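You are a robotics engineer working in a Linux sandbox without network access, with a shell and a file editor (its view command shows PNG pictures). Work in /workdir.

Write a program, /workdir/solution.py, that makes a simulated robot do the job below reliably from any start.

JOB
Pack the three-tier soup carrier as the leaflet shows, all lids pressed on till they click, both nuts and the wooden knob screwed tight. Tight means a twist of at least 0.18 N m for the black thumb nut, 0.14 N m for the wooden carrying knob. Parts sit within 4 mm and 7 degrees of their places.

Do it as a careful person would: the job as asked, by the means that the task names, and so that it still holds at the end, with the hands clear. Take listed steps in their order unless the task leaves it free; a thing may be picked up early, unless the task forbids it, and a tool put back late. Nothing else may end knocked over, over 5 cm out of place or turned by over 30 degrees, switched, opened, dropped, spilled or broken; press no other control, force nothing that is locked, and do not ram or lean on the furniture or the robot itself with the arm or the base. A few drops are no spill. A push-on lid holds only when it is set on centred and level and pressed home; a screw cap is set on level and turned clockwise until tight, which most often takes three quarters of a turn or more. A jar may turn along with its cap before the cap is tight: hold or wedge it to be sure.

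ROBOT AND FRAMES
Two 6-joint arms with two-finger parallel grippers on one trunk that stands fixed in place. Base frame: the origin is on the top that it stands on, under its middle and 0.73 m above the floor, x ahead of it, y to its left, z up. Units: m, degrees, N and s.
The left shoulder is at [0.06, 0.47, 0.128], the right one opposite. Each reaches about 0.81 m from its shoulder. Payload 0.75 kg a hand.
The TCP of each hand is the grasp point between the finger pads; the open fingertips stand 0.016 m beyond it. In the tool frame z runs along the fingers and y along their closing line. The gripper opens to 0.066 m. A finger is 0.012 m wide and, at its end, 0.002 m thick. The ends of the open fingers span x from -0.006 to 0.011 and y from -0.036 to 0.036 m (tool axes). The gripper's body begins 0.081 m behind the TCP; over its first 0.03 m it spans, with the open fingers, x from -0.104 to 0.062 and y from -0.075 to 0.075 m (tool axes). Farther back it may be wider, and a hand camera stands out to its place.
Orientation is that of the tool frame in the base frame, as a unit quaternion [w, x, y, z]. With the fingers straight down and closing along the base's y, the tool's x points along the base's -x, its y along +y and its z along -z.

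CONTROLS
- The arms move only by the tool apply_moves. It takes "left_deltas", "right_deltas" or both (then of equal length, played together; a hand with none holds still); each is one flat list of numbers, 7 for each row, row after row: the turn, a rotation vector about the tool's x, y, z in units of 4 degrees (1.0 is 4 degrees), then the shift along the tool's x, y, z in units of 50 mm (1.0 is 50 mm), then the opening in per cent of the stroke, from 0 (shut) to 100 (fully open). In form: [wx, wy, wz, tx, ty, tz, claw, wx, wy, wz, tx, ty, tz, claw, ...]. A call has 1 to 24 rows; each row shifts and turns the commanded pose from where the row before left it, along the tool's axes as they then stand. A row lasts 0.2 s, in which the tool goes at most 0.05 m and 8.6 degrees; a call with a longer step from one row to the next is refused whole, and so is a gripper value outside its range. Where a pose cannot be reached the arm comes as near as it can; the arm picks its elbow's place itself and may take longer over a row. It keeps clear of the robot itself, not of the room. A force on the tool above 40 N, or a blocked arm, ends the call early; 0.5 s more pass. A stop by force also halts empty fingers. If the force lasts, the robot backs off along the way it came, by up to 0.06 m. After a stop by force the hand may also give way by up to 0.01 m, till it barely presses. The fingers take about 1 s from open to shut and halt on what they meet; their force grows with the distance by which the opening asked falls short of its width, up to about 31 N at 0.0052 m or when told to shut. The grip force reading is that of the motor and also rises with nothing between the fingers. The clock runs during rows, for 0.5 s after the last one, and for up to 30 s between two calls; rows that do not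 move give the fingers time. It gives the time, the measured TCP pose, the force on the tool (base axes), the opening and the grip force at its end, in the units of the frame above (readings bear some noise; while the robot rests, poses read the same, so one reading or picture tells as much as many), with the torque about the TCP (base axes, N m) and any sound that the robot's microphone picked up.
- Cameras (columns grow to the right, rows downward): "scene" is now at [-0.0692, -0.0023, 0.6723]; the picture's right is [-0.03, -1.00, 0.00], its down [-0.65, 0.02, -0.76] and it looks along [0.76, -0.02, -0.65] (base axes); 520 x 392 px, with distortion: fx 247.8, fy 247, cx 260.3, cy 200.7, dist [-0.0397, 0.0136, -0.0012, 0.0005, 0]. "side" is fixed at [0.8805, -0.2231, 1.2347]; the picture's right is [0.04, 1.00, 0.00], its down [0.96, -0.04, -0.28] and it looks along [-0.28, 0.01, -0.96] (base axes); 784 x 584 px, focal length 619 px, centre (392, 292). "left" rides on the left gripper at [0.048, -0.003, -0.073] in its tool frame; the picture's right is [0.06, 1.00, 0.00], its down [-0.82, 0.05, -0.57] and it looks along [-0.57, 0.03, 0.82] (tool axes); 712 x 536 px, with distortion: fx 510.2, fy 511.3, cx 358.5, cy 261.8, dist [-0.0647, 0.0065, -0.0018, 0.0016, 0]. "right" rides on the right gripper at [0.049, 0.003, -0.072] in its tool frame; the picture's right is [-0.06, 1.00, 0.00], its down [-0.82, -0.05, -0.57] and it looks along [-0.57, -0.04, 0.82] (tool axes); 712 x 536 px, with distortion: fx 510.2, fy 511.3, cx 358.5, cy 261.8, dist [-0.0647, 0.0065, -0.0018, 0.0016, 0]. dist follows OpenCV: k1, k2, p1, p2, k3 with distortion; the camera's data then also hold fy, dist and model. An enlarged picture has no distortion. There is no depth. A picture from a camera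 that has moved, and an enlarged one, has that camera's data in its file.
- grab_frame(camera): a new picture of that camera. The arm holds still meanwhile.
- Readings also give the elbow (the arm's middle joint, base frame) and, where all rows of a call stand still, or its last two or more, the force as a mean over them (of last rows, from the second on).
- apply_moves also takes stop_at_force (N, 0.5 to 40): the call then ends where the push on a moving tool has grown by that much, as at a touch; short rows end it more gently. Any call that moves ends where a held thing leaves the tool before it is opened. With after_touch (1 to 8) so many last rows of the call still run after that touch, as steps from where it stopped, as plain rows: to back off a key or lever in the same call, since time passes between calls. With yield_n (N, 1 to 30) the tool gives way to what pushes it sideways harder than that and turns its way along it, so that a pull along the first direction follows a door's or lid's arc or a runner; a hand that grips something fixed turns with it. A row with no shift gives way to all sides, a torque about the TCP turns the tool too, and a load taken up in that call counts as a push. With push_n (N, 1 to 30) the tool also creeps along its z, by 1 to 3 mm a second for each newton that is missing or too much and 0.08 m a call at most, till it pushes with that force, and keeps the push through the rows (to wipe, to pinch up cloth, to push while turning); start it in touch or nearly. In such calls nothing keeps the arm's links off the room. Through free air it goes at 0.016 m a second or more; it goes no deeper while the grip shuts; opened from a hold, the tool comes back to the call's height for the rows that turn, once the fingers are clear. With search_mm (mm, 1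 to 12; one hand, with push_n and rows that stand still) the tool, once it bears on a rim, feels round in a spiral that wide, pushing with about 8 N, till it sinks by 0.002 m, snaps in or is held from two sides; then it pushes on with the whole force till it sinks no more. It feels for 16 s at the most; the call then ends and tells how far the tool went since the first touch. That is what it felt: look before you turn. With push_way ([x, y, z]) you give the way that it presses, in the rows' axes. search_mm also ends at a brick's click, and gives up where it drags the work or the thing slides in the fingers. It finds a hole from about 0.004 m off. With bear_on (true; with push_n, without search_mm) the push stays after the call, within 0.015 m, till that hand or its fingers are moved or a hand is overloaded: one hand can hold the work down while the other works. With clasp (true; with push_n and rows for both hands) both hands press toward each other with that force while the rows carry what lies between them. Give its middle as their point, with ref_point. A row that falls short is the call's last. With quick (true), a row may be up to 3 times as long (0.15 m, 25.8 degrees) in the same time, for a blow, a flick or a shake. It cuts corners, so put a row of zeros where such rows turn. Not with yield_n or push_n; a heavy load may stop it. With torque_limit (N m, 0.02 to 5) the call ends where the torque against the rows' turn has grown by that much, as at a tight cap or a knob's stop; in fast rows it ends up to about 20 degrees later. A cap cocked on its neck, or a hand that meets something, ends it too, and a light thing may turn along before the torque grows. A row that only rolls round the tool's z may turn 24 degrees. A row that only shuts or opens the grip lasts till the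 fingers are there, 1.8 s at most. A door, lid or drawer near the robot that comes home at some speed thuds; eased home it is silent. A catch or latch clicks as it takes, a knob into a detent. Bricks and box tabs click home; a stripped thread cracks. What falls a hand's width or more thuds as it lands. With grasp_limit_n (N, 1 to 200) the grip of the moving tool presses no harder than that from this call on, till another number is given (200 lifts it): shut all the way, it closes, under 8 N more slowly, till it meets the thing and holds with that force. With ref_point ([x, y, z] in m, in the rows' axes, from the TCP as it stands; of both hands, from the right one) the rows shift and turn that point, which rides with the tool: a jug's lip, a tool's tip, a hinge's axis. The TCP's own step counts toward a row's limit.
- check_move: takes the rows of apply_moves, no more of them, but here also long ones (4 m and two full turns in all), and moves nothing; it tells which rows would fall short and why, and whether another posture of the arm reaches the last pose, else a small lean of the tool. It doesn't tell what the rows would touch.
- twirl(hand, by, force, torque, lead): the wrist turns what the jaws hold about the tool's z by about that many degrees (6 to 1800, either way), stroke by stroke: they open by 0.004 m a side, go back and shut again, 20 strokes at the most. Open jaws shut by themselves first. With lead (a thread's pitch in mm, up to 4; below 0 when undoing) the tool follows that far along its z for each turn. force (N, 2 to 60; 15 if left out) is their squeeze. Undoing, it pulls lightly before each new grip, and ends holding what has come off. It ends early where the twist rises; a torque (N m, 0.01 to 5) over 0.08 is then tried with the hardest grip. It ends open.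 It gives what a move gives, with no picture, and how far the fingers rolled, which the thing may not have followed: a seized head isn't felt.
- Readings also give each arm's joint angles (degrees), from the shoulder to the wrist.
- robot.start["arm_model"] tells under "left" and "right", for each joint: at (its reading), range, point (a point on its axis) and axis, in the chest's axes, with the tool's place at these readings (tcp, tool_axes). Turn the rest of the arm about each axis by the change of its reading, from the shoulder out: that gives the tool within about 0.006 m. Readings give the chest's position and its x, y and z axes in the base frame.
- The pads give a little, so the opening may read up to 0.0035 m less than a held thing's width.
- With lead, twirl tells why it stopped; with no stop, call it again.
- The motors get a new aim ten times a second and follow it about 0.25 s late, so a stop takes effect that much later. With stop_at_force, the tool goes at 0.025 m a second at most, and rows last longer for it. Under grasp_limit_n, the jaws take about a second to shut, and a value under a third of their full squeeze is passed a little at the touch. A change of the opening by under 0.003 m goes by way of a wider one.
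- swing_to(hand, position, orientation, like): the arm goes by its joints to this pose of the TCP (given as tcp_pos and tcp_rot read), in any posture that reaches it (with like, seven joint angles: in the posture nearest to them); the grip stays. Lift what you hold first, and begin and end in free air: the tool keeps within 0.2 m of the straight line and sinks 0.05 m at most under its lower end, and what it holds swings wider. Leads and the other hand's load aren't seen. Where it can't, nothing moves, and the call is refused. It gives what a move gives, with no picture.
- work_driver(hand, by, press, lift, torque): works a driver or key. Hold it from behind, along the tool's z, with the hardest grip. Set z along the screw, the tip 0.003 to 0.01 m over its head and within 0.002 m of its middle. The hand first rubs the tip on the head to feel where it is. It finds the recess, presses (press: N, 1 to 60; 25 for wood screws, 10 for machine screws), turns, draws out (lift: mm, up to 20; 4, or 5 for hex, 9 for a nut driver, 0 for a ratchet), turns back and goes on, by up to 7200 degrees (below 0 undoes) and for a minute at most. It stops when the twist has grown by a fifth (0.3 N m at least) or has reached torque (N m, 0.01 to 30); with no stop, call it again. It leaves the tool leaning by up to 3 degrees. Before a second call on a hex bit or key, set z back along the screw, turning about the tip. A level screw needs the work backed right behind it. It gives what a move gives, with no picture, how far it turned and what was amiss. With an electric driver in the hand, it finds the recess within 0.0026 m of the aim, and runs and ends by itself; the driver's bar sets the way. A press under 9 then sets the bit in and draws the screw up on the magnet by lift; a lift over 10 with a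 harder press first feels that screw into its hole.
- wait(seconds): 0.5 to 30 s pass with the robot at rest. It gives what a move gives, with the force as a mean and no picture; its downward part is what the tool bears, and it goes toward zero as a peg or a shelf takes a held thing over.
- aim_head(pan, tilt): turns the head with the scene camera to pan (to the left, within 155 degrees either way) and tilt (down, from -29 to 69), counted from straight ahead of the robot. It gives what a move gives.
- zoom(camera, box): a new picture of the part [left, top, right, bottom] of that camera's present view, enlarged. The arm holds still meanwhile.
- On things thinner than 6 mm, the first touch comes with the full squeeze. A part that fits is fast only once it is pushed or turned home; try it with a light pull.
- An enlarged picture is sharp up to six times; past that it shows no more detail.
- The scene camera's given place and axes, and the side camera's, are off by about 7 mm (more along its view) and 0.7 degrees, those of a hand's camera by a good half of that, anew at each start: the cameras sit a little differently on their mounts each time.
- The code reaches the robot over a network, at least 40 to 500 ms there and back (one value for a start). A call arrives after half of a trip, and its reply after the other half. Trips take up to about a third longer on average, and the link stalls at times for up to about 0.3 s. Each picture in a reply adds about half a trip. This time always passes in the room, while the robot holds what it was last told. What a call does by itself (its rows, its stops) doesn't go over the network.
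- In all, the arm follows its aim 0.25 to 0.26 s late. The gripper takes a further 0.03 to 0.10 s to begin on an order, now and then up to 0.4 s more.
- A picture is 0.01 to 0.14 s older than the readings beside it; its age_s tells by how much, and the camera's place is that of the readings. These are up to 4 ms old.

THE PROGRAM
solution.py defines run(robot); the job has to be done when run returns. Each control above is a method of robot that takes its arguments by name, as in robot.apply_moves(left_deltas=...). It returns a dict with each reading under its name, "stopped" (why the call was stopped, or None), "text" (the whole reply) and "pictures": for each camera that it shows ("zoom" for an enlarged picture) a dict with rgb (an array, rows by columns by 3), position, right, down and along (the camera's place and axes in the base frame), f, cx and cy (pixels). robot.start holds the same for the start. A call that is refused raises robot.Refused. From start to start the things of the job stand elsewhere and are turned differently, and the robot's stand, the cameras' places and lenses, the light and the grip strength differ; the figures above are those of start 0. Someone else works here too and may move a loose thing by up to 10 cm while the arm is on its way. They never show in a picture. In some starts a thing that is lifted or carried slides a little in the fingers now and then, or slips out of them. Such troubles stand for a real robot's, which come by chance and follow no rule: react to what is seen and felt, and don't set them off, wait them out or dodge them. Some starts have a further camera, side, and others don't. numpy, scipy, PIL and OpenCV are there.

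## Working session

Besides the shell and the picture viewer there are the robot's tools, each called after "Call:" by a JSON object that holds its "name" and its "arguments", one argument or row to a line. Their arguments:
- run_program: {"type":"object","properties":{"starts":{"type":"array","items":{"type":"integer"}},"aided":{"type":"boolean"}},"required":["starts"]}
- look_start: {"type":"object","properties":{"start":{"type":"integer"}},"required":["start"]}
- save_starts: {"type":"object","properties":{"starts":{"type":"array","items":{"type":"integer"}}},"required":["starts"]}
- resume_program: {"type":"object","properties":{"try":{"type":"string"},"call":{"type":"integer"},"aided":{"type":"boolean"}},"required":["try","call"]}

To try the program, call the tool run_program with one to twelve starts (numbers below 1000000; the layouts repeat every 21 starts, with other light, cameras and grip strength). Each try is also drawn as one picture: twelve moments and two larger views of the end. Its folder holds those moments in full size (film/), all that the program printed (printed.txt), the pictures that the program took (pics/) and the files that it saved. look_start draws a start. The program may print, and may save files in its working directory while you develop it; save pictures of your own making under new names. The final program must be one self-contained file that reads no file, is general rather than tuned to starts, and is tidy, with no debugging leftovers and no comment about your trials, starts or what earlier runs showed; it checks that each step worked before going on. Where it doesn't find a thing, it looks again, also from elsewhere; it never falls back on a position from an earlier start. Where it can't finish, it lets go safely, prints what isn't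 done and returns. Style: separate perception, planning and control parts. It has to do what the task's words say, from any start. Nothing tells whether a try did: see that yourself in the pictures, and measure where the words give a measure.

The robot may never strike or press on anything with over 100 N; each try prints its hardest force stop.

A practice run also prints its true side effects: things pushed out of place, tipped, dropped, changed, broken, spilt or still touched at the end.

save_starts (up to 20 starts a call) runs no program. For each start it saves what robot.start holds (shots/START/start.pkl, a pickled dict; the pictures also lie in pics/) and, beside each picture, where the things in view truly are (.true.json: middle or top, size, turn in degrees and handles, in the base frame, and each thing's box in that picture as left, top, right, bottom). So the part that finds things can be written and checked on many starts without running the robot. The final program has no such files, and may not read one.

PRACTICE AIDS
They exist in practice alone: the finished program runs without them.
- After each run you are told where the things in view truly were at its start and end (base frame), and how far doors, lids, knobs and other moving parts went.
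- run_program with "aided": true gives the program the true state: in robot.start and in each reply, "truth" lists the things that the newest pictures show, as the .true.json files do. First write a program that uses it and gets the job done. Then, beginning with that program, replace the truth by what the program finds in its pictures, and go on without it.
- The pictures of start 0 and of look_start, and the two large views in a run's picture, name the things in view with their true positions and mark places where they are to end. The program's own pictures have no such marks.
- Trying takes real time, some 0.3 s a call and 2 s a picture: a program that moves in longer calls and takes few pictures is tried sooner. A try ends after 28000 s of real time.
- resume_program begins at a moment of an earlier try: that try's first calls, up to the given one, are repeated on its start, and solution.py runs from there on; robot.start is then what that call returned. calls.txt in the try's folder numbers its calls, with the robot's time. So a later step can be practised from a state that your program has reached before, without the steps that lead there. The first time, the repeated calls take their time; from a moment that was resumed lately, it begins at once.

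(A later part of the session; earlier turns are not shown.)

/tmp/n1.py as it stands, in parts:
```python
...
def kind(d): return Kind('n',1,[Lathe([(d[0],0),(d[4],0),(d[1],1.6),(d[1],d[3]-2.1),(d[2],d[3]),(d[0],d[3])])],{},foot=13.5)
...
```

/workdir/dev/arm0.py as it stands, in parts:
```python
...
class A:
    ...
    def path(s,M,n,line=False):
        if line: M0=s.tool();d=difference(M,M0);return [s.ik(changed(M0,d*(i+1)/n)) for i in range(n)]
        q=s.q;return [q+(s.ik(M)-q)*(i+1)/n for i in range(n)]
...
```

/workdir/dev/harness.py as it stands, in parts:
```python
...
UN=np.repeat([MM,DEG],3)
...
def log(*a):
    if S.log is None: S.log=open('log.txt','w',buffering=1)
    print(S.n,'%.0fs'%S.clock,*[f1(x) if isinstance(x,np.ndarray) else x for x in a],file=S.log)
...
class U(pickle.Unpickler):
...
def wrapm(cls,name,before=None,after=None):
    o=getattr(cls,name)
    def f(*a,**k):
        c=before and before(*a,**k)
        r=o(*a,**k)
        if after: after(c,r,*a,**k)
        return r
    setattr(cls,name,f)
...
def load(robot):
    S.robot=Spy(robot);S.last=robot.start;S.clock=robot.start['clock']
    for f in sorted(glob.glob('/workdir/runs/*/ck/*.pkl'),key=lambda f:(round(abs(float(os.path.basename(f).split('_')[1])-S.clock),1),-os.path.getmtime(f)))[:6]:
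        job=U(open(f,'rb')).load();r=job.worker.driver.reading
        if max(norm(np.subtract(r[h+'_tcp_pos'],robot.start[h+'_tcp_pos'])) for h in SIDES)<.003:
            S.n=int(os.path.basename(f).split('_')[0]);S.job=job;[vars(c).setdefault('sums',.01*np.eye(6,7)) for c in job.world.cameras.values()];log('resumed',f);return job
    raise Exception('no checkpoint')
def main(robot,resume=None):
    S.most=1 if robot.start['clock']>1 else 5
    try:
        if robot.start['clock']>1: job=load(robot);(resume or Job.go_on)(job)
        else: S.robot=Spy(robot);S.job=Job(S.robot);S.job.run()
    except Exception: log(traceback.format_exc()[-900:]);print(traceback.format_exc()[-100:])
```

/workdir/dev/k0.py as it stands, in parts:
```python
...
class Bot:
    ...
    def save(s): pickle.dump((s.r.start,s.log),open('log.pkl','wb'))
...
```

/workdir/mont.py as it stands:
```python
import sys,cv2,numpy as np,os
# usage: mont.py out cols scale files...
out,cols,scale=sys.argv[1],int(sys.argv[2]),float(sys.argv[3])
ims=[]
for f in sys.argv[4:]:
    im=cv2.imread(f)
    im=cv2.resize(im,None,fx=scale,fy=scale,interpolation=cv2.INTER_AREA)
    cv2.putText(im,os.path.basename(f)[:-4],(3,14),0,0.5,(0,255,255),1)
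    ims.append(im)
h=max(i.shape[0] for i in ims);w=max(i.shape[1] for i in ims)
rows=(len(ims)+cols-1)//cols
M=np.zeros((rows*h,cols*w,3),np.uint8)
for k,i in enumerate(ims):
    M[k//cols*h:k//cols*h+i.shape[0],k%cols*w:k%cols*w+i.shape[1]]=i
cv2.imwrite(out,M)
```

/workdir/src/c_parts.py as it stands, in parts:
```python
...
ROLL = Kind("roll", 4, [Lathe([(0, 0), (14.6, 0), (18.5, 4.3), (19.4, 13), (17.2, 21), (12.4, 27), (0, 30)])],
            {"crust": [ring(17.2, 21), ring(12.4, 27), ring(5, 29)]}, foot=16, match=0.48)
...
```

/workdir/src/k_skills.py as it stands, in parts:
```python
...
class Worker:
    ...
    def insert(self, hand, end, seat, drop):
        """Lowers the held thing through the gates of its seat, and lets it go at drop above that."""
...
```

```bash
cd /workdir && ls -l --time-style=full-iso runs/034_start{22,33}/log.txt; W=150 ./lr 034 24 840 905; echo; grep -E "stroke|FASTEN" runs/034_start21/log.txt | cut -c1-120 | head -30
```

```text
-rw-r--r-- 1 agent agent 58721 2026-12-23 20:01:43.324048148 +0000 runs/034_start22/log.txt
-rw-r--r-- 1 agent agent 66407 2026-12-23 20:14:32.764084932 +0000 runs/034_start33/log.txt
840 see right nut ok q0.65 v0.81 s0.2 [0.1 0.0 -0.1 -0.1 -0.0 -0.0] +2
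840 gate True [0.4 0.5 -4.1 -0.6 -0.1 0.0]
841 sink 2.9 [-0.0 0.0 -0.8] F [-1.7 -4.5 3.1]
842 sink 2.1 [-0.0 0.0 0.0] F [-0.7 -5.0 3.4]
842 letgo [0.4 0.5 1.6] tilt 0
847 see right nut ok q0.64 v1.00 s0.5 [0.4 -0.1 0.5 0.2 -0.4 -0.1] +1 yoke q0.46 v0.53 s3
848 see scene nut ok q0.68 v0.73 s0.9 [-0.0 -0.4 0.3 0.1 -0.1 0.1] +6
849 see left nut ok q0.55 v1.00 s1.3 [0.1 -4.9 -0.8 -0.5 0.1 -0.2] +5 blue tin q0.50 v0.32 s1
849 SEAT nut False [0.4 0.6 6.7 -0.0 -0.4 -0.0]
851 FASTEN nut right pitch 9 at [-1.7 0.0 20.8] cost 0.5 [370.9 -25.5 181.7]
853 fingers [26.3]
854 sink 1.0 [-0.2 0.4 -0.8] F [-8.5 -11.4 -0.3]
856 stroke [-35.0 40.0] 14 0.12 -> 75 False [74.3 -0.7 181.9] [407.5 -90.2]
857 see right nut ok q0.69 v1.00 s0.7 [-0.0 -0.0 -0.6 0.3 0.1 0.1] +1
862 settle 4 [-0.2 0.5 -2.6] -> [0.6 -0.1 1.6]
863 fingers [26.7]
864 sink 1.0 [-0.6 0.0 0.0] F [-1.4 -1.1 4.9]
866 stroke [-35.0 40.0] 14 0.12 -> 75 False [74.3 -0.7 181.5] [407.5 -89.9]
867 see right nut ok q0.69 v1.00 s1.2 [-0.5 -0.4 -0.5 0.0 -0.1 0.3] +1
869 settle 1 [0.0 1.1 -1.0] -> [-0.0 -0.3 -0.8]
870 fingers [26.9]
871 sink 1.0 [-0.2 -0.0 -0.1] F [1.1 0.2 7.9]
873 stroke [-35.0 40.0] 14 0.12 -> 75 False [74.3 -0.6 181.0] [406.7 -89.7]
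874 see right nut ok q0.70 v1.00 s0.6 [-0.2 -0.3 -0.1 0.0 -0.0 0.1] +1
876 settle 1 [-1.1 -0.8 -3.7] -> [-0.2 0.6 -1.0]
877 fingers [27.3]
878 sink 1.0 [-0.0 -0.0 -0.1] F [-7.4 -10.8 -0.4]
880 stroke [-150.0 155.0] 14 0.12 -> 305 False [74.2 -0.6 180.9] [406.6 -89.8]
881 see right nut ok q0.52 v1.00 s1.3 [-0.1 -0.1 -0.7 -0.8 0.7 -0.0] +3
885 settle 3 [1.2 0.9 -3.7] -> [-0.3 -0.5 0.5]
886 fingers [27.8]
887 sink 1.0 [-0.0 -0.0 -0.0] F [3.2 5.0 12.3]
889 stroke [-150.0 155.0] 14 0.12 -> 305 False [74.1 -0.3 180.2] [405.8 -88.9]
890 see right nut ok q0.52 v1.00 s1.2 [-0.1 -0.4 -1.2 -0.3 0.5 0.0] +3
894 settle 3 [-12.0 4.7 -10.0] -> [0.0 0.1 0.8]
895 fingers [0.0]
896 UNABLE the fingers missed the nut ['fill', 'screw', 'f', 'stroke']
900 FASTEN nut right pitch 9 at [-1.7 0.0 20.8] cost 0.8 [369.1 -24.3 179.6]

522 797s FASTEN pot lid right pitch 20 at [-2.9 0.0 36.8] cost 0.4 [376.2 -68.5 76.5]
585 881s FASTEN pot lid right pitch 20 at [-2.9 0.0 36.8] cost 0.4 [405.0 -116.9 76.6]
835 1212s FASTEN steel lid right pitch 10 at [-1.4 0.0 44.9] cost 0.6 [392.3 -92.0 146.3]
917 1319s FASTEN nut right pitch 9 at [-1.7 0.0 20.8] cost 0.4 [353.7 -27.6 181.9]
925 1329s   stroke [-35.0 40.0] 14 0.12 -> 75 False [74.0 -0.2 181.7] [391.6 -91.0]
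933 1338s   stroke [-35.0 40.0] 14 0.12 -> 75 False [74.0 -0.3 181.5] [391.7 -91.1]
940 1348s   stroke [-35.0 40.0] 14 0.12 -> 75 False [74.0 -0.3 181.3] [391.9 -91.0]
946 1363s   stroke [-150.0 155.0] 14 0.12 -> 304 False [74.0 -0.3 181.1] [391.7 -90.9]
953 1378s   stroke [-150.0 155.0] 14 0.12 -> 305 False [74.1 -0.3 180.1] [391.4 -90.4]
959 1393s   stroke [-150.0 155.0] 14 0.12 -> 305 False [74.1 -0.1 179.8] [391.2 -90.4]
966 1409s   stroke [-150.0 155.0] 14 0.12 -> 305 False [74.1 -0.1 178.9] [391.1 -90.1]
973 1427s   stroke [-150.0 155.0] 14 0.12 -> 305 False [74.1 0.0 178.0] [391.2 -90.1]
981 1445s   stroke [-150.0 155.0] 14 0.12 -> 305 False [74.1 -0.2 176.9] [390.4 -89.2]
999 1465s UNABLE the fingers missed the nut ['fill', 'screw', 'f', 'stroke']
1004 1480s FASTEN nut right pitch 9 at [-1.7 0.0 20.8] cost 0.6 [353.3 -24.7 176.5]
1009 1487s UNABLE the fingers missed the nut ['fill', 'screw', 'f', 'stroke']
1012 1495s FASTEN nut right pitch 9 at [-1.7 0.0 20.8] cost 0.6 [353.3 -24.7 176.5]
1016 1501s UNABLE the fingers missed the nut ['fill', 'screw', 'f', 'stroke']
1019 1510s FASTEN nut right pitch 9 at [-1.7 0.0 20.8] cost 0.6 [353.3 -24.7 176.5]
1023 1516s UNABLE the fingers missed the nut ['fill', 'screw', 'f', 'stroke']
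1026 1525s FASTEN nut right pitch 9 at [-1.7 0.0 20.8] cost 0.6 [353.3 -24.7 176.5]
1030 1531s UNABLE the fingers missed the nut ['fill', 'screw', 'f', 'stroke']
1033 1539s FASTEN nut right pitch 9 at [-1.7 0.0 20.8] cost 0.6 [353.3 -24.7 176.5]
1038 1546s UNABLE the fingers missed the nut ['fill', 'screw', 'f', 'stroke']
    rolled, stopped = self.stroke(hand, thing, grip, tool, np.clip(span, -25 * DEG, 25 * DEG) if stops else span, *effor
  File "/workdir/runs/034_start21/src/k_skills.py", line 220, in stroke
```

```bash
cd /workdir && W=150 ./lr 034 24 896 943 | head -24; sed -n '884,905p' runs/034_start24/calls.txt | cut -c1-200; ls runs/034_start24/ runs/034_start24/film | head -40; ls runs/034_start24/pics | tail -4
```

```text
896 UNABLE the fingers missed the nut ['fill', 'screw', 'f', 'stroke']
900 FASTEN nut right pitch 9 at [-1.7 0.0 20.8] cost 0.8 [369.1 -24.3 179.6]
915 settle 14 [2.7 -1.9 1.5] -> [2.6 -1.5 0.7]
916 fingers [0.0]
917 UNABLE the fingers missed the nut ['fill', 'screw', 'f', 'stroke']
920 FASTEN nut right pitch 9 at [-1.7 0.0 20.8] cost 0.8 [369.1 -24.3 179.6]
922 settle 1 [-0.4 -0.4 2.6] -> [-0.3 -0.4 0.8]
923 fingers [0.0]
924 UNABLE the fingers missed the nut ['fill', 'screw', 'f', 'stroke']
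927 FASTEN nut right pitch 9 at [-1.7 0.0 20.8] cost 0.8 [369.1 -24.3 179.6]
929 fingers [0.0]
930 UNABLE the fingers missed the nut ['fill', 'screw', 'f', 'stroke']
933 FASTEN nut right pitch 9 at [-1.7 0.0 20.8] cost 0.8 [369.1 -24.3 179.6]
935 fingers [0.0]
936 UNABLE the fingers missed the nut ['fill', 'screw', 'f', 'stroke']
939 FASTEN nut right pitch 9 at [-1.7 0.0 20.8] cost 0.8 [369.1 -24.3 179.6]
941 settle 1 [-0.7 -0.5 2.7] -> [-0.3 -0.2 0.2]
942 fingers [0.0]
943 UNABLE the fingers missed the nut ['fill', 'screw', 'f', 'stroke']
943 e "/workdir/runs/034_start24/src/l_job.py", line 75, in fill
884 1529.1 s swing_to
885 1530.3 s swing_to
886 1532.9 s apply_moves
887 1533.9 s swing_to
888 1542.1 s apply_moves
889 1543.8 s apply_moves
890 1544.1 s grab_frame
891 1548.5 s apply_moves
892 1549.6 s swing_to
893 1550.6 s swing_to
894 1551.6 s swing_to
895 1555.1 s apply_moves
896 1556.9 s apply_moves
897 1559.6 s apply_moves
898 1564.1 s apply_moves
899 1569.3 s apply_moves
900 1571.8 s apply_moves
901 1573.4 s apply_moves
902 1574.5 s swing_to
903 1575.5 s swing_to
904 1576.6 s swing_to
905 1577.6 s swing_to
runs/034_start24/:
calls.txt
ck
film
film.png
log.txt
ov
pics
printed.txt
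solution.py
src
world.pkl

runs/034_start24/film:
00_0s.png
01_65s.png
02_110s.png
03_214s.png
04_297s.png
05_410s.png
06_570s.png
07_792s.png
08_1033s.png
09_1277s.png
10_1495s.png
11_1658s.png
935_right.json
935_right.png
944_right.json
944_right.png
```

```bash
cd /workdir && ls runs/034_start24/ov | sort -n | tail -6; python mont.py /tmp/m.png 3 0.6 runs/034_start24/ov/{857,874,881,890}.jpg runs/034_start21/ov/{974,982}.jpg
```

```text
849.jpg
857.jpg
867.jpg
874.jpg
881.jpg
890.jpg
```

View /tmp/m.png

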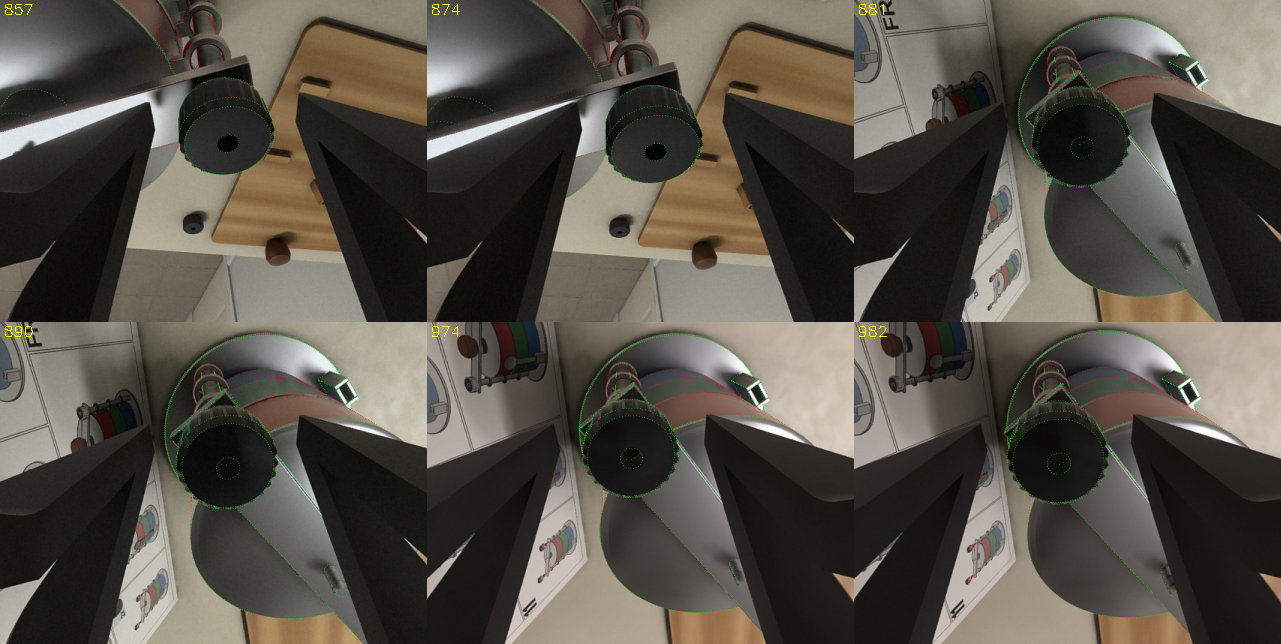

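```bash
cd /workdir && ls runs/034_start24/pics | grep png | sort -n | tail -8 | tr '\n' ' '; ls runs/034_start21/pics | grep png | sort -n | tail -8| tr '\n' ' '; W=150 ./lr 034 21 973 1000; W=150 ./lr 034 34 1020 1050; python mont.py /tmp/m.png 3 0.6 runs/034_start24/pics/944_right.png $(ls runs/034_start21/pics/*right.png | sort -t/ -k4 -n | tail -1) $(ls runs/034_start34/pics/*right.png | sort -t/ -k4 -n | tail -1)
```

```text
900_right.png 901_zoom.png 902_zoom.png 910_right.png 921_right.png 928_right.png 935_right.png 944_right.png 986_right.png 993_right.png 1000_right.png 1007_right.png 1013_right.png 1020_right.png 1028_right.png 1036_right.png 973 stroke [-150.0 155.0] 14 0.12 -> 305 False [74.1 0.0 178.0] [391.2 -90.1]
974 see right nut ok q0.51 v0.99 s2.1 [0.3 0.2 -1.4 -0.5 0.4 0.2] +3
977 settle 2 [1.2 -0.5 -1.3] -> [0.0 0.1 -0.2]
978 fingers [27.8]
979 sink 1.0 [0.0 -0.0 0.0] F [-7.5 -9.3 -0.3]
981 stroke [-150.0 155.0] 14 0.12 -> 305 False [74.1 -0.2 176.9] [390.4 -89.2]
982 see right nut ok q0.51 v1.00 s1.5 [-0.4 -0.4 -1.3 0.2 0.2 0.0] +3
997 settle 14 [19.0 -11.1 -4.0] -> [12.7 -9.7 0.9]
998 fingers [0.0]
999 UNABLE the fingers missed the nut ['fill', 'screw', 'f', 'stroke']
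1020 settle 1 [-0.1 0.0 -3.5] -> [0.8 0.4 -0.7]
1021 fingers [27.3]
1022 sink 1.0 [0.0 -0.0 0.0] F [4.3 5.7 12.4]
1024 stroke [-155.0 155.0] 14 0.12 -> 310 False [-74.2 -0.1 177.6] [397.3 -98.3]
1025 see right nut ok q0.50 v1.00 s1.5 [-0.1 -0.1 -1.6 -0.1 -0.0 0.0] +3
1027 settle 1 [0.5 1.1 -0.0] -> [0.4 0.4 -0.8]
1028 fingers [27.7]
1029 sink 1.0 [-0.0 0.1 -0.2] F [-5.6 -8.1 0.3]
1031 stroke [-155.0 155.0] 14 0.12 -> 310 False [-74.2 -0.2 176.6] [397.2 -98.3]
1032 see right nut ok q0.53 v1.00 s1.3 [0.1 -0.5 -1.6 0.1 -0.2 -0.0] +3
1047 settle 14 [12.7 -4.3 -1.5] -> [7.6 -4.8 1.2]
1048 fingers [0.0]
1049 UNABLE the fingers missed the nut ['fill', 'screw', 'f', 'stroke']
```

View /tmp/m.png

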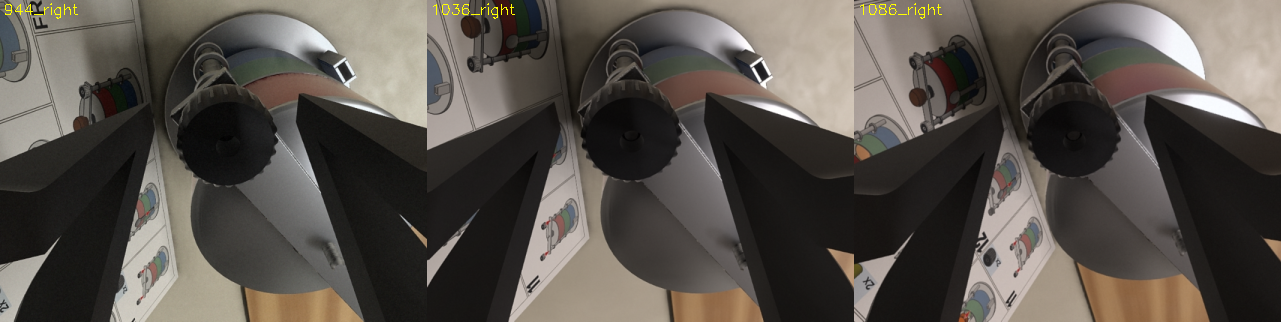

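```bash
cd /workdir; python - <<'E'
from PIL import Image
ims=[Image.open(f'runs/034_start{s}/film.png') for s in (24,21)]
print(ims[0].size)
w,h=ims[0].size
o=Image.new('RGB',(w,2*int(h*0.42)))
for i,im in enumerate(ims): o.paste(im.crop((0,h-int(h*0.42),w,h)),(0,i*int(h*.42)))
o.thumbnail((1400,1400));o.save('/tmp/m.png')
E
```

```text
(1280, 1000)
```

View /tmp/m.png

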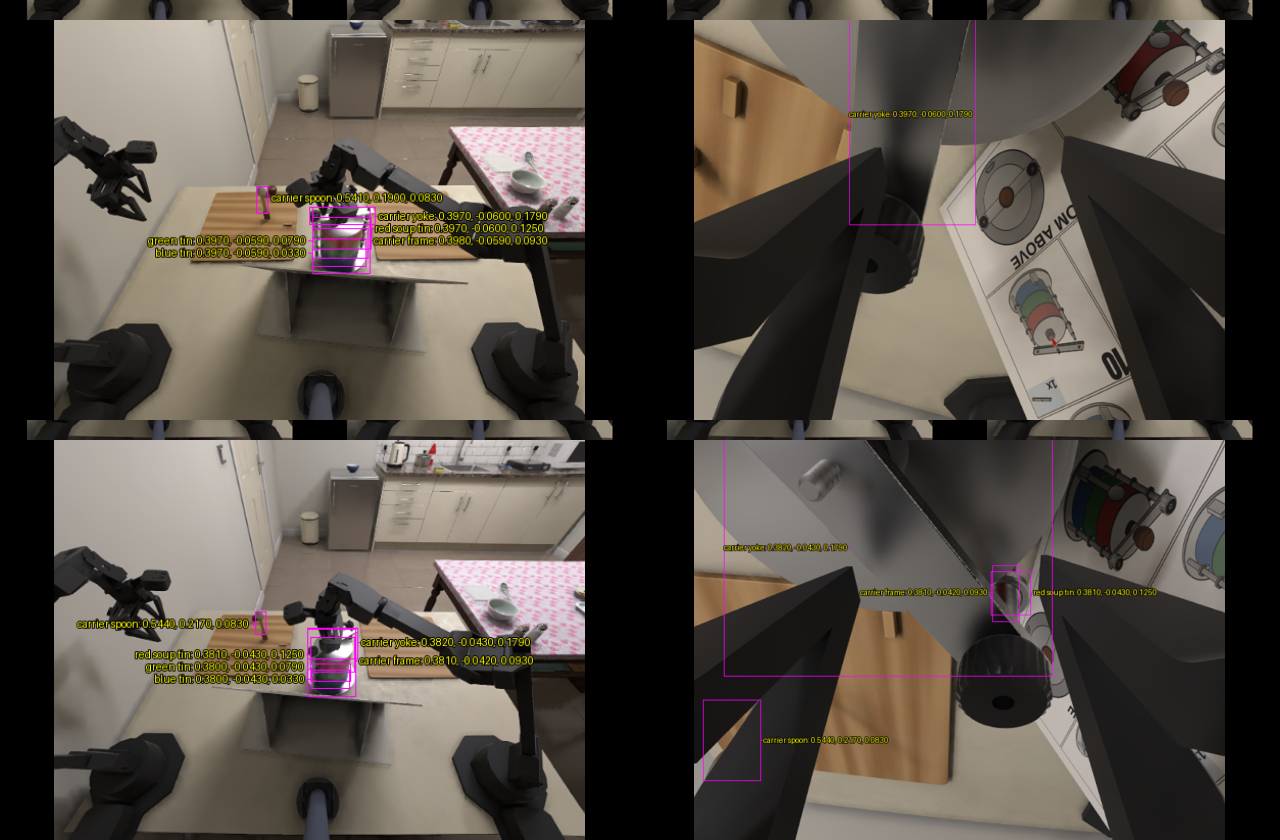

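```bash
cd /workdir && cat src/e_belief.py; sed -n '/def joints/,/^    def [a-z_]*(/p' src/b_kinematics.py; grep -n "JOINT_LOW\b.*=" src/*.py
```

```text
from d_vision import *

# =============================================================================
# Perception: what is known of the arms, the cameras and the things
# =============================================================================

USUAL_TORQUES = np.array([0, 6.0, 3.5, 0, 0.2, 0])
DRIFT_SPAN = 0.5


def sigmas(across, height, tilt, turn):
    """The uncertainty of a pose, from millimetres and degrees."""
    return np.array([across * MM, across * MM, height * MM, tilt * DEG, tilt * DEG, turn * DEG])


class Placed:
    """Something with an uncertain pose, fixed to a parent or else to the table."""

    parent = None
    first_sigmas = np.zeros(6)

    def __init__(self, relative=None, parent=None):
        self.relative, self.parent = relative, parent

    @property
    def pose(self):
        return self.parent.pose @ self.relative if self.parent else self.relative

    def slopes(self, size):
        """How the pose changes with the filter's unknowns."""
        if self.parent:
            axes = self.parent.pose[:3, :3]
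            slopes = lever(axes @ self.relative[:3, 3]) @ self.parent.slopes(size)
        else:
            axes, slopes = np.eye(3), np.zeros((6, size))
        slopes[:, self.slots] = np.kron(np.eye(2), axes)
        return slopes

    def correct(self, change):
        if self.relative is not None:
            self.relative = changed(self.relative, change)


class Thing(Placed):
    """One thing of a kind. guise is what it looks like while a grip deforms it."""

    seated, guise, last_spot = False, None, None

    def __init__(self, kind):
        super().__init__()
        self.kind, self.name, self.grips_tried = kind, kind.name, []

    @property
    def found(self):
        return self.relative is not None and (not isinstance(self.parent, Thing) or self.parent.found)

    @property
    def middle(self):
        return apply(self.pose, self.kind.shape.middle)

    def lose(self):
        self.last_spot = self.middle * [1, 1, 0]
        self.relative, self.parent, self.seated = None, None, False

    def rides_on(self, other):
        return self is other or self.parent is other or isinstance(self.parent, Thing) and self.parent.rides_on(other)


class Camera(Placed):
    def __init__(self, name, relative, parent=None):
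        super().__init__(relative, parent)
        self.name, self.read_mount, self.table_colour = name, relative, None
        self.first_sigmas = sigmas(5, 5, 0.4, 0.4) if parent else sigmas(9, 9, 0.7, 0.7)
        self.sums = 0.01 * np.eye(6, 7)

    def tool_at(self, given, last_read):
        """The pose that the tool reads at the time of a picture, from the camera's pose as given with that.

        The given place is off by one shift along the tool's axes and one along the base's.
        Both are fitted to the tool's positions as last read before each picture.
        """
        tool = given @ inverse(self.read_mount)
        slopes = np.c_[tool[:3, :3], np.eye(3)]
        self.sums += slopes.T @ np.c_[slopes, last_read - tool[:3, 3]]
        return shifted(tool, slopes @ np.linalg.solve(self.sums[:, :6], self.sums[:, 6]))


class ArmModel:
    """Where a hand truly is, given the joint readings q.

    The unknowns are the joints' offsets, their give under load, the base's
    pose, and a remainder that drifts as the arm moves.
    """

    drift_sigmas = sigmas(0.2, 0.2, 0.04, 0.04)
    first_sigmas = np.r_[np.array([1, 0.5, 0.5, 3, 3, 3]) * DEG, np.array([0, 0.05, 0.1, 0.3, 0.3, 0]) * DEG,
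                         sigmas(7, 4, 0.4, 0.1), drift_sigmas]

    def __init__(self, chain, q):
        self.chain, self.q, self.opening, self.load = chain, q, FULL_OPENING, None
        self.errors = np.zeros(len(self.first_sigmas))
        self.correct(self.errors)

    def correct(self, change):
        self.errors = self.errors + change
        shoulder = make_pose(self.chain.shoulder)
        self.base = changed(shoulder, self.errors[12:18]) @ inverse(shoulder)
        self.pose = self.tool(self.q)

    def strain(self, q):
        return self.chain.weight_torques(q, self.load) - USUAL_TORQUES

    def offsets(self, q):
        return self.errors[:6] + self.errors[6:12] * self.strain(q)

    def tool(self, q):
        return changed(self.base @ self.chain.tool(q + self.offsets(q)), self.errors[18:])

    def joints(self, tool):
        """The readings at which the tool truly has that pose, or None if it cannot."""
        q = self.chain.joints(inverse(self.base) @ changed(tool, -self.errors[18:]))
        if q is not None:
            q = q - self.offsets(q - self.errors[:6])
            if np.all((q > JOINT_LOW) & (q < JOINT_HIGH)):
                return q
        return None

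    def nearest_joints(self, tool, most_lean=5 * DEG):
        """As joints; but where need be, the tool leans a little about its load or its tip."""
        pivot = make_pose(apply(tool, self.load[1] if self.load else TIP))
        axis = unit(np.cross(UP, pivot[:3, 3] - self.chain.shoulder))
        for lean in sorted(np.linspace(-most_lean, most_lean, 15), key=abs):
            if (q := self.joints(pivot @ make_pose(axes=rotation(axis * lean)) @ inverse(pivot) @ tool)) is not None:
                return q
        return None

    def lowered(self, q, depth):
        """The posture in which the shoulder alone has taken the tool down by depth."""
        return q - SHOULDER * depth / self.chain.jacobian(q)[2, 1]

    def slopes(self, size):
        jacobian = self.chain.jacobian(self.q + self.offsets(self.q))
        slopes = np.zeros((6, size))
        slopes[:, self.slots] = np.c_[jacobian, jacobian * self.strain(self.q),
                                      lever(self.pose[:3, 3] - self.chain.shoulder), np.eye(6)]
        return slopes

    def solids(self):
        """The hand's and the arm's shapes, each with its pose."""
        return [*hand_solids(self.pose, self.opening), (Shape(Balls(self.chain.bones(self.q), LINK_RADIUS)), self.base)]


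class Filter:
    """An extended Kalman filter over the errors of all its members."""

    def __init__(self, members):
        self.members, self.size = members, 0
        for member in members:
            member.slots = slice(self.size, self.size + len(member.first_sigmas))
            self.size = member.slots.stop
        self.covariance = np.diag(np.concatenate([member.first_sigmas for member in members]) ** 2)

    def loosen(self, member, spread):
        self.covariance[member.slots, member.slots] += np.diag(spread ** 2)

    def forget(self, member, spread):
        self.covariance[member.slots] = self.covariance[:, member.slots] = 0
        self.loosen(member, spread)

    def move(self, arm, q, opening):
        kept = np.exp(-norm(q - arm.q) / DRIFT_SPAN)
        drift = slice(arm.slots.stop - 6, arm.slots.stop)
        self.covariance[drift] *= kept
        self.covariance[:, drift] *= kept
        self.covariance[drift, drift] += np.diag(arm.drift_sigmas ** 2) * (1 - kept ** 2)
        arm.q, arm.opening = q, opening
        arm.correct(np.r_[np.zeros(18), (kept - 1) * arm.errors[18:]])

    def between(self, one, other):
        """How one pose changes against another with the unknowns."""
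        slopes = one.slopes(self.size)
        return slopes - lever(one.pose[:3, 3] - other.pose[:3, 3]) @ other.slopes(self.size) if other else slopes

    def doubt(self, one, other):
        """The standard deviations of one pose against another."""
        slopes = self.between(one, other)
        return np.sqrt(np.diag(slopes @ self.covariance @ slopes.T))

    def attach(self, thing, parent):
        """Makes a thing ride with a new parent from where it is."""
        origin = parent.pose if parent else np.eye(4)
        transition = np.eye(self.size)
        transition[thing.slots] = np.kron(np.eye(2), origin[:3, :3].T) @ self.between(thing, parent)
        self.covariance = transition @ self.covariance @ transition.T
        thing.relative, thing.parent = inverse(origin) @ thing.pose, parent

    def update(self, slopes, prior, change, information):
        """Takes in a change that was fitted under a prior, with the information that the fit had."""
        cross = self.covariance @ slopes.T
        correction = cross @ np.linalg.solve(prior, change)
        gained = cross @ np.linalg.solve(np.eye(len(change)) + information @ prior, information) @ cross.T
        self.covariance -= (gained + gained.T) / 2
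        for member in self.members:
            member.correct(correction[member.slots])

    def measure(self, slopes, change, noise):
        """Takes in a measured change."""
        prior = slopes @ self.covariance @ slopes.T + np.diag(noise ** 2)
        self.update(slopes, prior, change, np.diag(1e4 / noise ** 2))
    def joints(self, tool):
        """The elbow-up joint angles for a tool pose, or None if it is out of reach."""
        hand = tool[:3, :3] @ TOOL_AXES.T
        wrist = tool[:3, 3] - hand[:, 0] * WRIST_TO_TCP - self.shoulder
        span, upper = norm(wrist), norm(UPPER_ARM)
        if not 0.05 < span < upper + FOREARM:
            return None
        crook = np.arctan2(UPPER_ARM[0], UPPER_ARM[2])
        waist = np.arctan2(wrist[1], wrist[0])
        lift = np.arccos((upper ** 2 + span ** 2 - FOREARM ** 2) / (2 * upper * span))
        shoulder = np.arctan2(norm(wrist[:2]), wrist[2]) - lift - crook
        elbow = np.arccos((span ** 2 - upper ** 2 - FOREARM ** 2) / (2 * upper * FOREARM)) + crook
        rest = (rot_z(waist) @ rot_y(shoulder + elbow - np.pi / 2)).T @ hand
        return np.array([waist, shoulder, elbow, np.arctan2(rest[1, 0], -rest[2, 0]),
                         np.arccos(np.clip(rest[0, 0], -1, 1)), np.arctan2(rest[0, 1], rest[0, 2])])
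src/b_kinematics.py:11:JOINT_LOW = np.array([-120, -23, 21, -150, 8, -172]) * DEG
```

```bash
cd /workdir && cat dev/rv.py; ls runs/034_start34/ck | sort -n | tail -2; ls runs/034_start24/ck | sort -n | tail -1;  ls runs/034_start21/ck | sort -n | tail -1; cat > /tmp/t.py <<'E'
from rv import *
import glob
for s in (34,24,22):
  for f in sorted(glob.glob(f'runs/034_start{s}/ck/*'),key=lambda f:int(f.split('/')[-1].split('_')[0]))[-3:]:
    job=U(open(f,'rb')).load();W=job.world;C=W.filter.covariance
    e=np.linalg.eigvalsh((C+C.T)/2);print(f[-30:],'%.2e %.2e asym %.1e'%(e[0],e[-1],abs(C-C.T).max()),W.arms['right'].errors[:12]/DEG, [ '%.1e'%abs(t.relative[:3,:3]@t.relative[:3,:3].T-np.eye(3)).max() for t in (W.cameras['right'],W.of(FRAME)[0])])
E
./py /tmp/t.py
```

```text
"""rebuild views of a run from ov/ numbers"""
import sys;sys.path.insert(0,'/workdir/dev')
from harness import *
import json
from scipy.optimize import minimize
def ck(run,n): return U(open(min(glob.glob(f'/workdir/runs/{run}/ck/*'),key=lambda f:abs(int(os.path.basename(f).split('_')[0])-n)),'rb')).load()
_c={}
def view(run,job,n,cam):
    W=job.world;ov=cv2.resize(cv2.imread(f'/workdir/runs/{run}/ov/{n}.jpg'),(64,48),interpolation=cv2.INTER_AREA).astype(float)
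    if run not in _c: _c[run]={f:cv2.resize(cv2.imread(f),(64,48),interpolation=cv2.INTER_AREA).astype(float) for f in sorted(glob.glob(f'/workdir/runs/{run}/pics/*.png'))}
    e={f:np.abs(i-ov)[12:36,16:48].mean() for f,i in _c[run].items()};f=max(f for f in e if e[f]<min(e.values())+.15)
    p=json.load(open(f[:-3]+'json'));p['rgb']=cv2.imread(f)[...,::-1];c=W.cameras[cam];a=c.parent
    if a: W.filter.move(a,a.chain.joints(read_camera_pose(p)@inverse(c.read_mount)),FULL_OPENING)
    v=View(p,c,{});W.enter(v);return v
def edge_score(v,shape,pose,things=(),grain=.25*MM):
    k=Kind.__new__(Kind);k.surface=NUT.surface*shape.radius/NUT.shape.radius*1.1
    p=v.__dict__.setdefault('pp',None) or patch_around(v,k,pose,4*MM,grain);v.pp=p
    pts,px,nr,_=p.outline(shape,pose,list(things),2);o,w=p.peaks(px,nr,3)
    return np.sqrt((w*np.exp(-.5*(o/.8)**2)).max(1)).mean()
805_1156.1_done.pkl
937_1368.1_done.pkl
818_1414.6_done.pkl
882_1266.1_done.pkl
start34/ck/763_1107.2_done.pkl -3.58e-18 1.78e-02 asym 5.4e-19 [ 0.4 -0.5  0.4 -1.2 -1.6 -3.1  0.0  0.0 -0.0 -0.3 -0.4  0.0] ['8.2e-15', '4.7e-15']
start34/ck/805_1156.1_done.pkl -1.63e-18 1.78e-02 asym 5.4e-19 [ 0.4 -0.5  0.4 -1.2 -1.6 -3.1  0.0  0.0 -0.0 -0.3 -0.4  0.0] ['7.3e-15', '5.1e-15']
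start34/ck/937_1368.1_done.pkl -4.86e-19 1.78e-02 asym 5.4e-19 [ 0.4 -0.5  0.4 -1.2 -1.6 -3.3  0.0  0.0 -0.0 -0.3 -0.4  0.0] ['8.7e-15', '4.2e-15']
start24/ck/722_1271.3_done.pkl -1.23e-18 1.80e-02 asym 8.4e-19 [ 1.5  0.0 -0.2 -6.4 -0.4  1.7  0.0  0.0 -0.0 -0.1 -0.2  0.0] ['4.7e-15', '9.7e-15']
start24/ck/783_1362.9_done.pkl -1.35e-20 1.80e-02 asym 8.4e-19 [ 1.5  0.0 -0.2 -6.4 -0.4  1.7  0.0  0.0 -0.0 -0.1 -0.2  0.0] ['5.6e-15', '8.4e-15']
start24/ck/818_1414.6_done.pkl -1.40e-18 1.80e-02 asym 8.4e-19 [ 1.5 -0.0 -0.2 -6.4 -0.4  1.8  0.0  0.0 -0.0 -0.1 -0.2  0.0] ['5.3e-15', '8.9e-15']
tart22/ck/1053_1571.3_done.pkl -8.97e-19 1.75e-02 asym 6.2e-19 [ 0.7 -0.3 -0.5 -3.6 -0.8  3.0  0.0 -0.0  0.0 -0.1 -0.1  0.0] ['1.0e-14', '4.4e-15']
tart22/ck/1138_1644.5_done.pkl -2.24e-19 1.75e-02 asym 6.2e-19 [ 0.8 -0.2 -0.5 -3.6 -0.8  3.4  0.0 -0.0  0.0 -0.1 -0.1  0.0] ['7.4e-15', '5.8e-15']
tart22/ck/1253_1838.2_done.pkl -2.37e-19 1.75e-02 asym 6.2e-19 [ 0.7 -0.3 -0.5 -3.6 -0.8  3.2  0.0 -0.0  0.0 -0.1 -0.1  0.0] ['7.5e-15', '4.0e-15']
```

```bash
cd /workdir && cat > solution.py <<'E'
import sys;sys.path.insert(0,'/workdir/dev')
from harness import *
def st(W):
    a=W.arms['right'];c=W.cameras['right']
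    return np.r_[a.errors[:6]/DEG,a.errors[12:15]/MM,c.relative[:3,3]/MM]
def aft(c,fit,W,v,t,s):
    if abs(st(W)-c).max()>.3: log('      JUMP',t.name,fit.kind.name,'q%.2f v%.2f s%.1f'%(fit.quality,fit.seen,fit.surprise),fit.change/UN,st(W)-c)
wrapm(World,'learn',lambda W,*a:st(W),aft)
wrapm(Driver,'roll',lambda s,h,*a,**k:h.arm.q.copy(),lambda c,r,s,h,*a,**k:log('      ROLL',c/DEG,h.arm.q/DEG,h.aim/DEG,s.reading['right_joint angles'],st(s.world)))
def run(robot):
    main(robot)
E
```

```text
(no output)
```

Call:
{"name": "resume_program", "arguments": {
  "try": "034_start24",
  "call": 818
}}

```text
start 24: the program ran to its end; ended at 1899 s after 341 calls; force stops 0; side effects: carrier nut is still touched; picture: runs/035_start24/film.png
truly, at the start (base frame, m): carrier frame middle [0.51, -0.05, 0.093], turned 90.0 degrees; blue tin middle [0.385, -0.475, 0.034], turned 102.0 degrees; green tin middle [0.634, -0.449, 0.034], turned -107.0 degrees; red soup tin middle [0.347, 0.279, 0.032], turned 175.0 degrees; mini roll middle [0.34, -0.316, 0.015], turned 170.0 degrees; mini roll middle [0.381, -0.181, 0.024], turned 131.0 degrees; mini roll middle [0.431, -0.33, 0.024], turned -81.0 degrees; mini roll middle [0.474, -0.205, 0.024], turned 90.0 degrees; chutney pot middle [0.54, -0.18, 0.024], turned 34.0 degrees; oil phial middle [0.387, -0.118, 0.019], turned -29.0 degrees; chutney pot middle [0.674, -0.018, 0.015], turned -67.0 degrees; oil phial middle [0.509, 0.281, 0.028], turned 9.0 degrees; carrier yoke middle [0.466, 0.113, 0.026], turned -179.0 degrees; carrier spoon middle [0.541, 0.19, 0.083], turned 91.0 degrees; chutney lid middle [0.64, -0.273, 0.017], turned 90.0 degrees; chutney lid middle [0.633, -0.192, 0.017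], turned 78.0 degrees
truly, at the end (base frame, m): carrier frame middle [0.391, -0.066, 0.1], turned 121.0 degrees; blue tin middle [0.388, -0.062, 0.04], turned -59.0 degrees; green tin middle [0.391, -0.065, 0.086], turned -59.0 degrees; red soup tin middle [0.394, -0.069, 0.132], turned -59.0 degrees; mini roll middle [0.355, -0.053, 0.037], turned 122.0 degrees; mini roll middle [0.379, -0.095, 0.033], turned 160.0 degrees; mini roll middle [0.397, -0.03, 0.036], turned 145.0 degrees; mini roll middle [0.42, -0.071, 0.032], turned -93.0 degrees; chutney pot middle [0.376, -0.041, 0.082], turned 95.0 degrees; oil phial middle [0.425, -0.045, 0.083], turned -44.0 degrees; chutney pot middle [0.404, -0.09, 0.077], turned -51.0 degrees; oil phial middle [0.358, -0.085, 0.085], turned -139.0 degrees; carrier yoke middle [0.398, -0.072, 0.185], turned 121.0 degrees; carrier spoon middle [0.541, 0.19, 0.083], turned 91.0 degrees; chutney lid middle [0.376, -0.042, 0.092], turned -163.0 degrees; chutney lid middle [0.405, -0.091, 0.087], turned -11.0 degrees
('too many')
                                       ^^^^^^^^^^^^^^^^^^^^^^^^^^
KeyError: 'too many'
```

```bash
cd /workdir; grep -E "JUMP|UNABLE|SEAT|stopped" runs/035_start24/log.txt | cut -c1-170 | head -30; tail -32 runs/035_start24/log.txt | cut -c1-260 | head -22
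```

```text
818 1415s MOVE nut right pitch 74 at [-7.1 0.0 17.1] cost 1.1/6.0 [698.7 -185.9 7.0] tilt 37 -> [370.4 -26.2 180.5] SEAT
849 1464s SEAT nut False [0.5 0.6 6.7 -0.0 -0.5 -0.0]
926 1628s TEXT apply_moves ['stopped in row 7 (right hand): the held thing left the tool; the commanded pose is now the measured one']
936 1646s TEXT apply_moves ['stopped in row 18 (right hand): the torque grew by the amount asked; the commanded pose is now the measured one']
945 1665s TEXT apply_moves ['stopped in row 22 (right hand): the torque grew by the amount asked; the commanded pose is now the measured one']
953 1676s TEXT apply_moves ['stopped in row 6 (right hand): the torque grew by the amount asked; the commanded pose is now the measured one']
962 1684s UNABLE the frame is not where it was ['screw', 'withdraw', 'inspect', 'check_standing']
969 1689s MOVE nut left pitch 20 at [-0.9 0.0 21.7] cost 0.3/2.5 [350.8 -0.6 175.7] tilt 1 -> [358.3 -13.0 180.5] SEAT
1159 1899s UNABLE the nut does not go in ['f', 'fill', 'bring', 'insert']
1143 1883s     sink -5.7 [-0.5 0.5 -0.2] F [2.7 -5.4 -6.8]
1143 1883s   gate False [-3.1 2.9 -1.9 2.3 2.3 0.0]
1144 1883s     see left nut ok q0.61 v0.83 s0.6 [-0.0 0.0 0.0 -0.2 -0.2 -0.0] +0 steel lid q0.42 v0.51 s5
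1145 1883s     see right nut ok q0.56 v0.68 s1.1 [-0.5 4.0 -0.6 0.2 -0.1 -0.0] +0 red tin q0.13 v0.35 s2 steel lid q0.23 v0.72 s5 yoke q0.29 v0.93 s4
1155 1895s     settle 10 [-5.4 5.2 -5.2] -> [0.5 0.3 -0.8]
1156 1896s     sink 5.8 [0.3 0.1 -0.2] F [-5.4 9.8 6.1]
1157 1897s     sink 5.6 [0.5 0.2 -0.1] F [-5.4 10.1 6.0]
1158 1897s     see left nut ok q0.56 v0.82 s3.1 [0.1 0.2 -0.3 3.5 3.3 -1.0] +0 steel lid q0.25 v0.35 s5 yoke q0.14 v0.38 s1 frame q0.18 v0.54 s2
1159 1899s     sink -2.5 [-0.3 0.0 0.2] F [3.0 -5.7 -2.9]
1159 1899s   gate False [3.1 -0.4 1.7 3.1 2.6 -0.0]
1159 1899s UNABLE the nut does not go in ['f', 'fill', 'bring', 'insert']
1159 1899s r.clicks)
    ~~~~~~~~~~~~^^^^^^^^^^^^^^^^^^^^^^^^^^^^^^^^^^^^^^^^^^^^
  File "/workdir/runs/035_start24/src/l_job.py", line 27, in persist
    if step(*arguments):
       ~~~~^^^^^^^^^^^^
  File "/workdir/dev/harness.py", line 45, in f
    r=o(*a,**k)
  File "/workdir/runs/035_start24/src/l_job.py", line 73, in fill
    self.bring(seat)
    ~~~~~~~~~~^^^^^^
  File "/workdir/runs/035_start24/src/l_job.py", line 61, in bring
```

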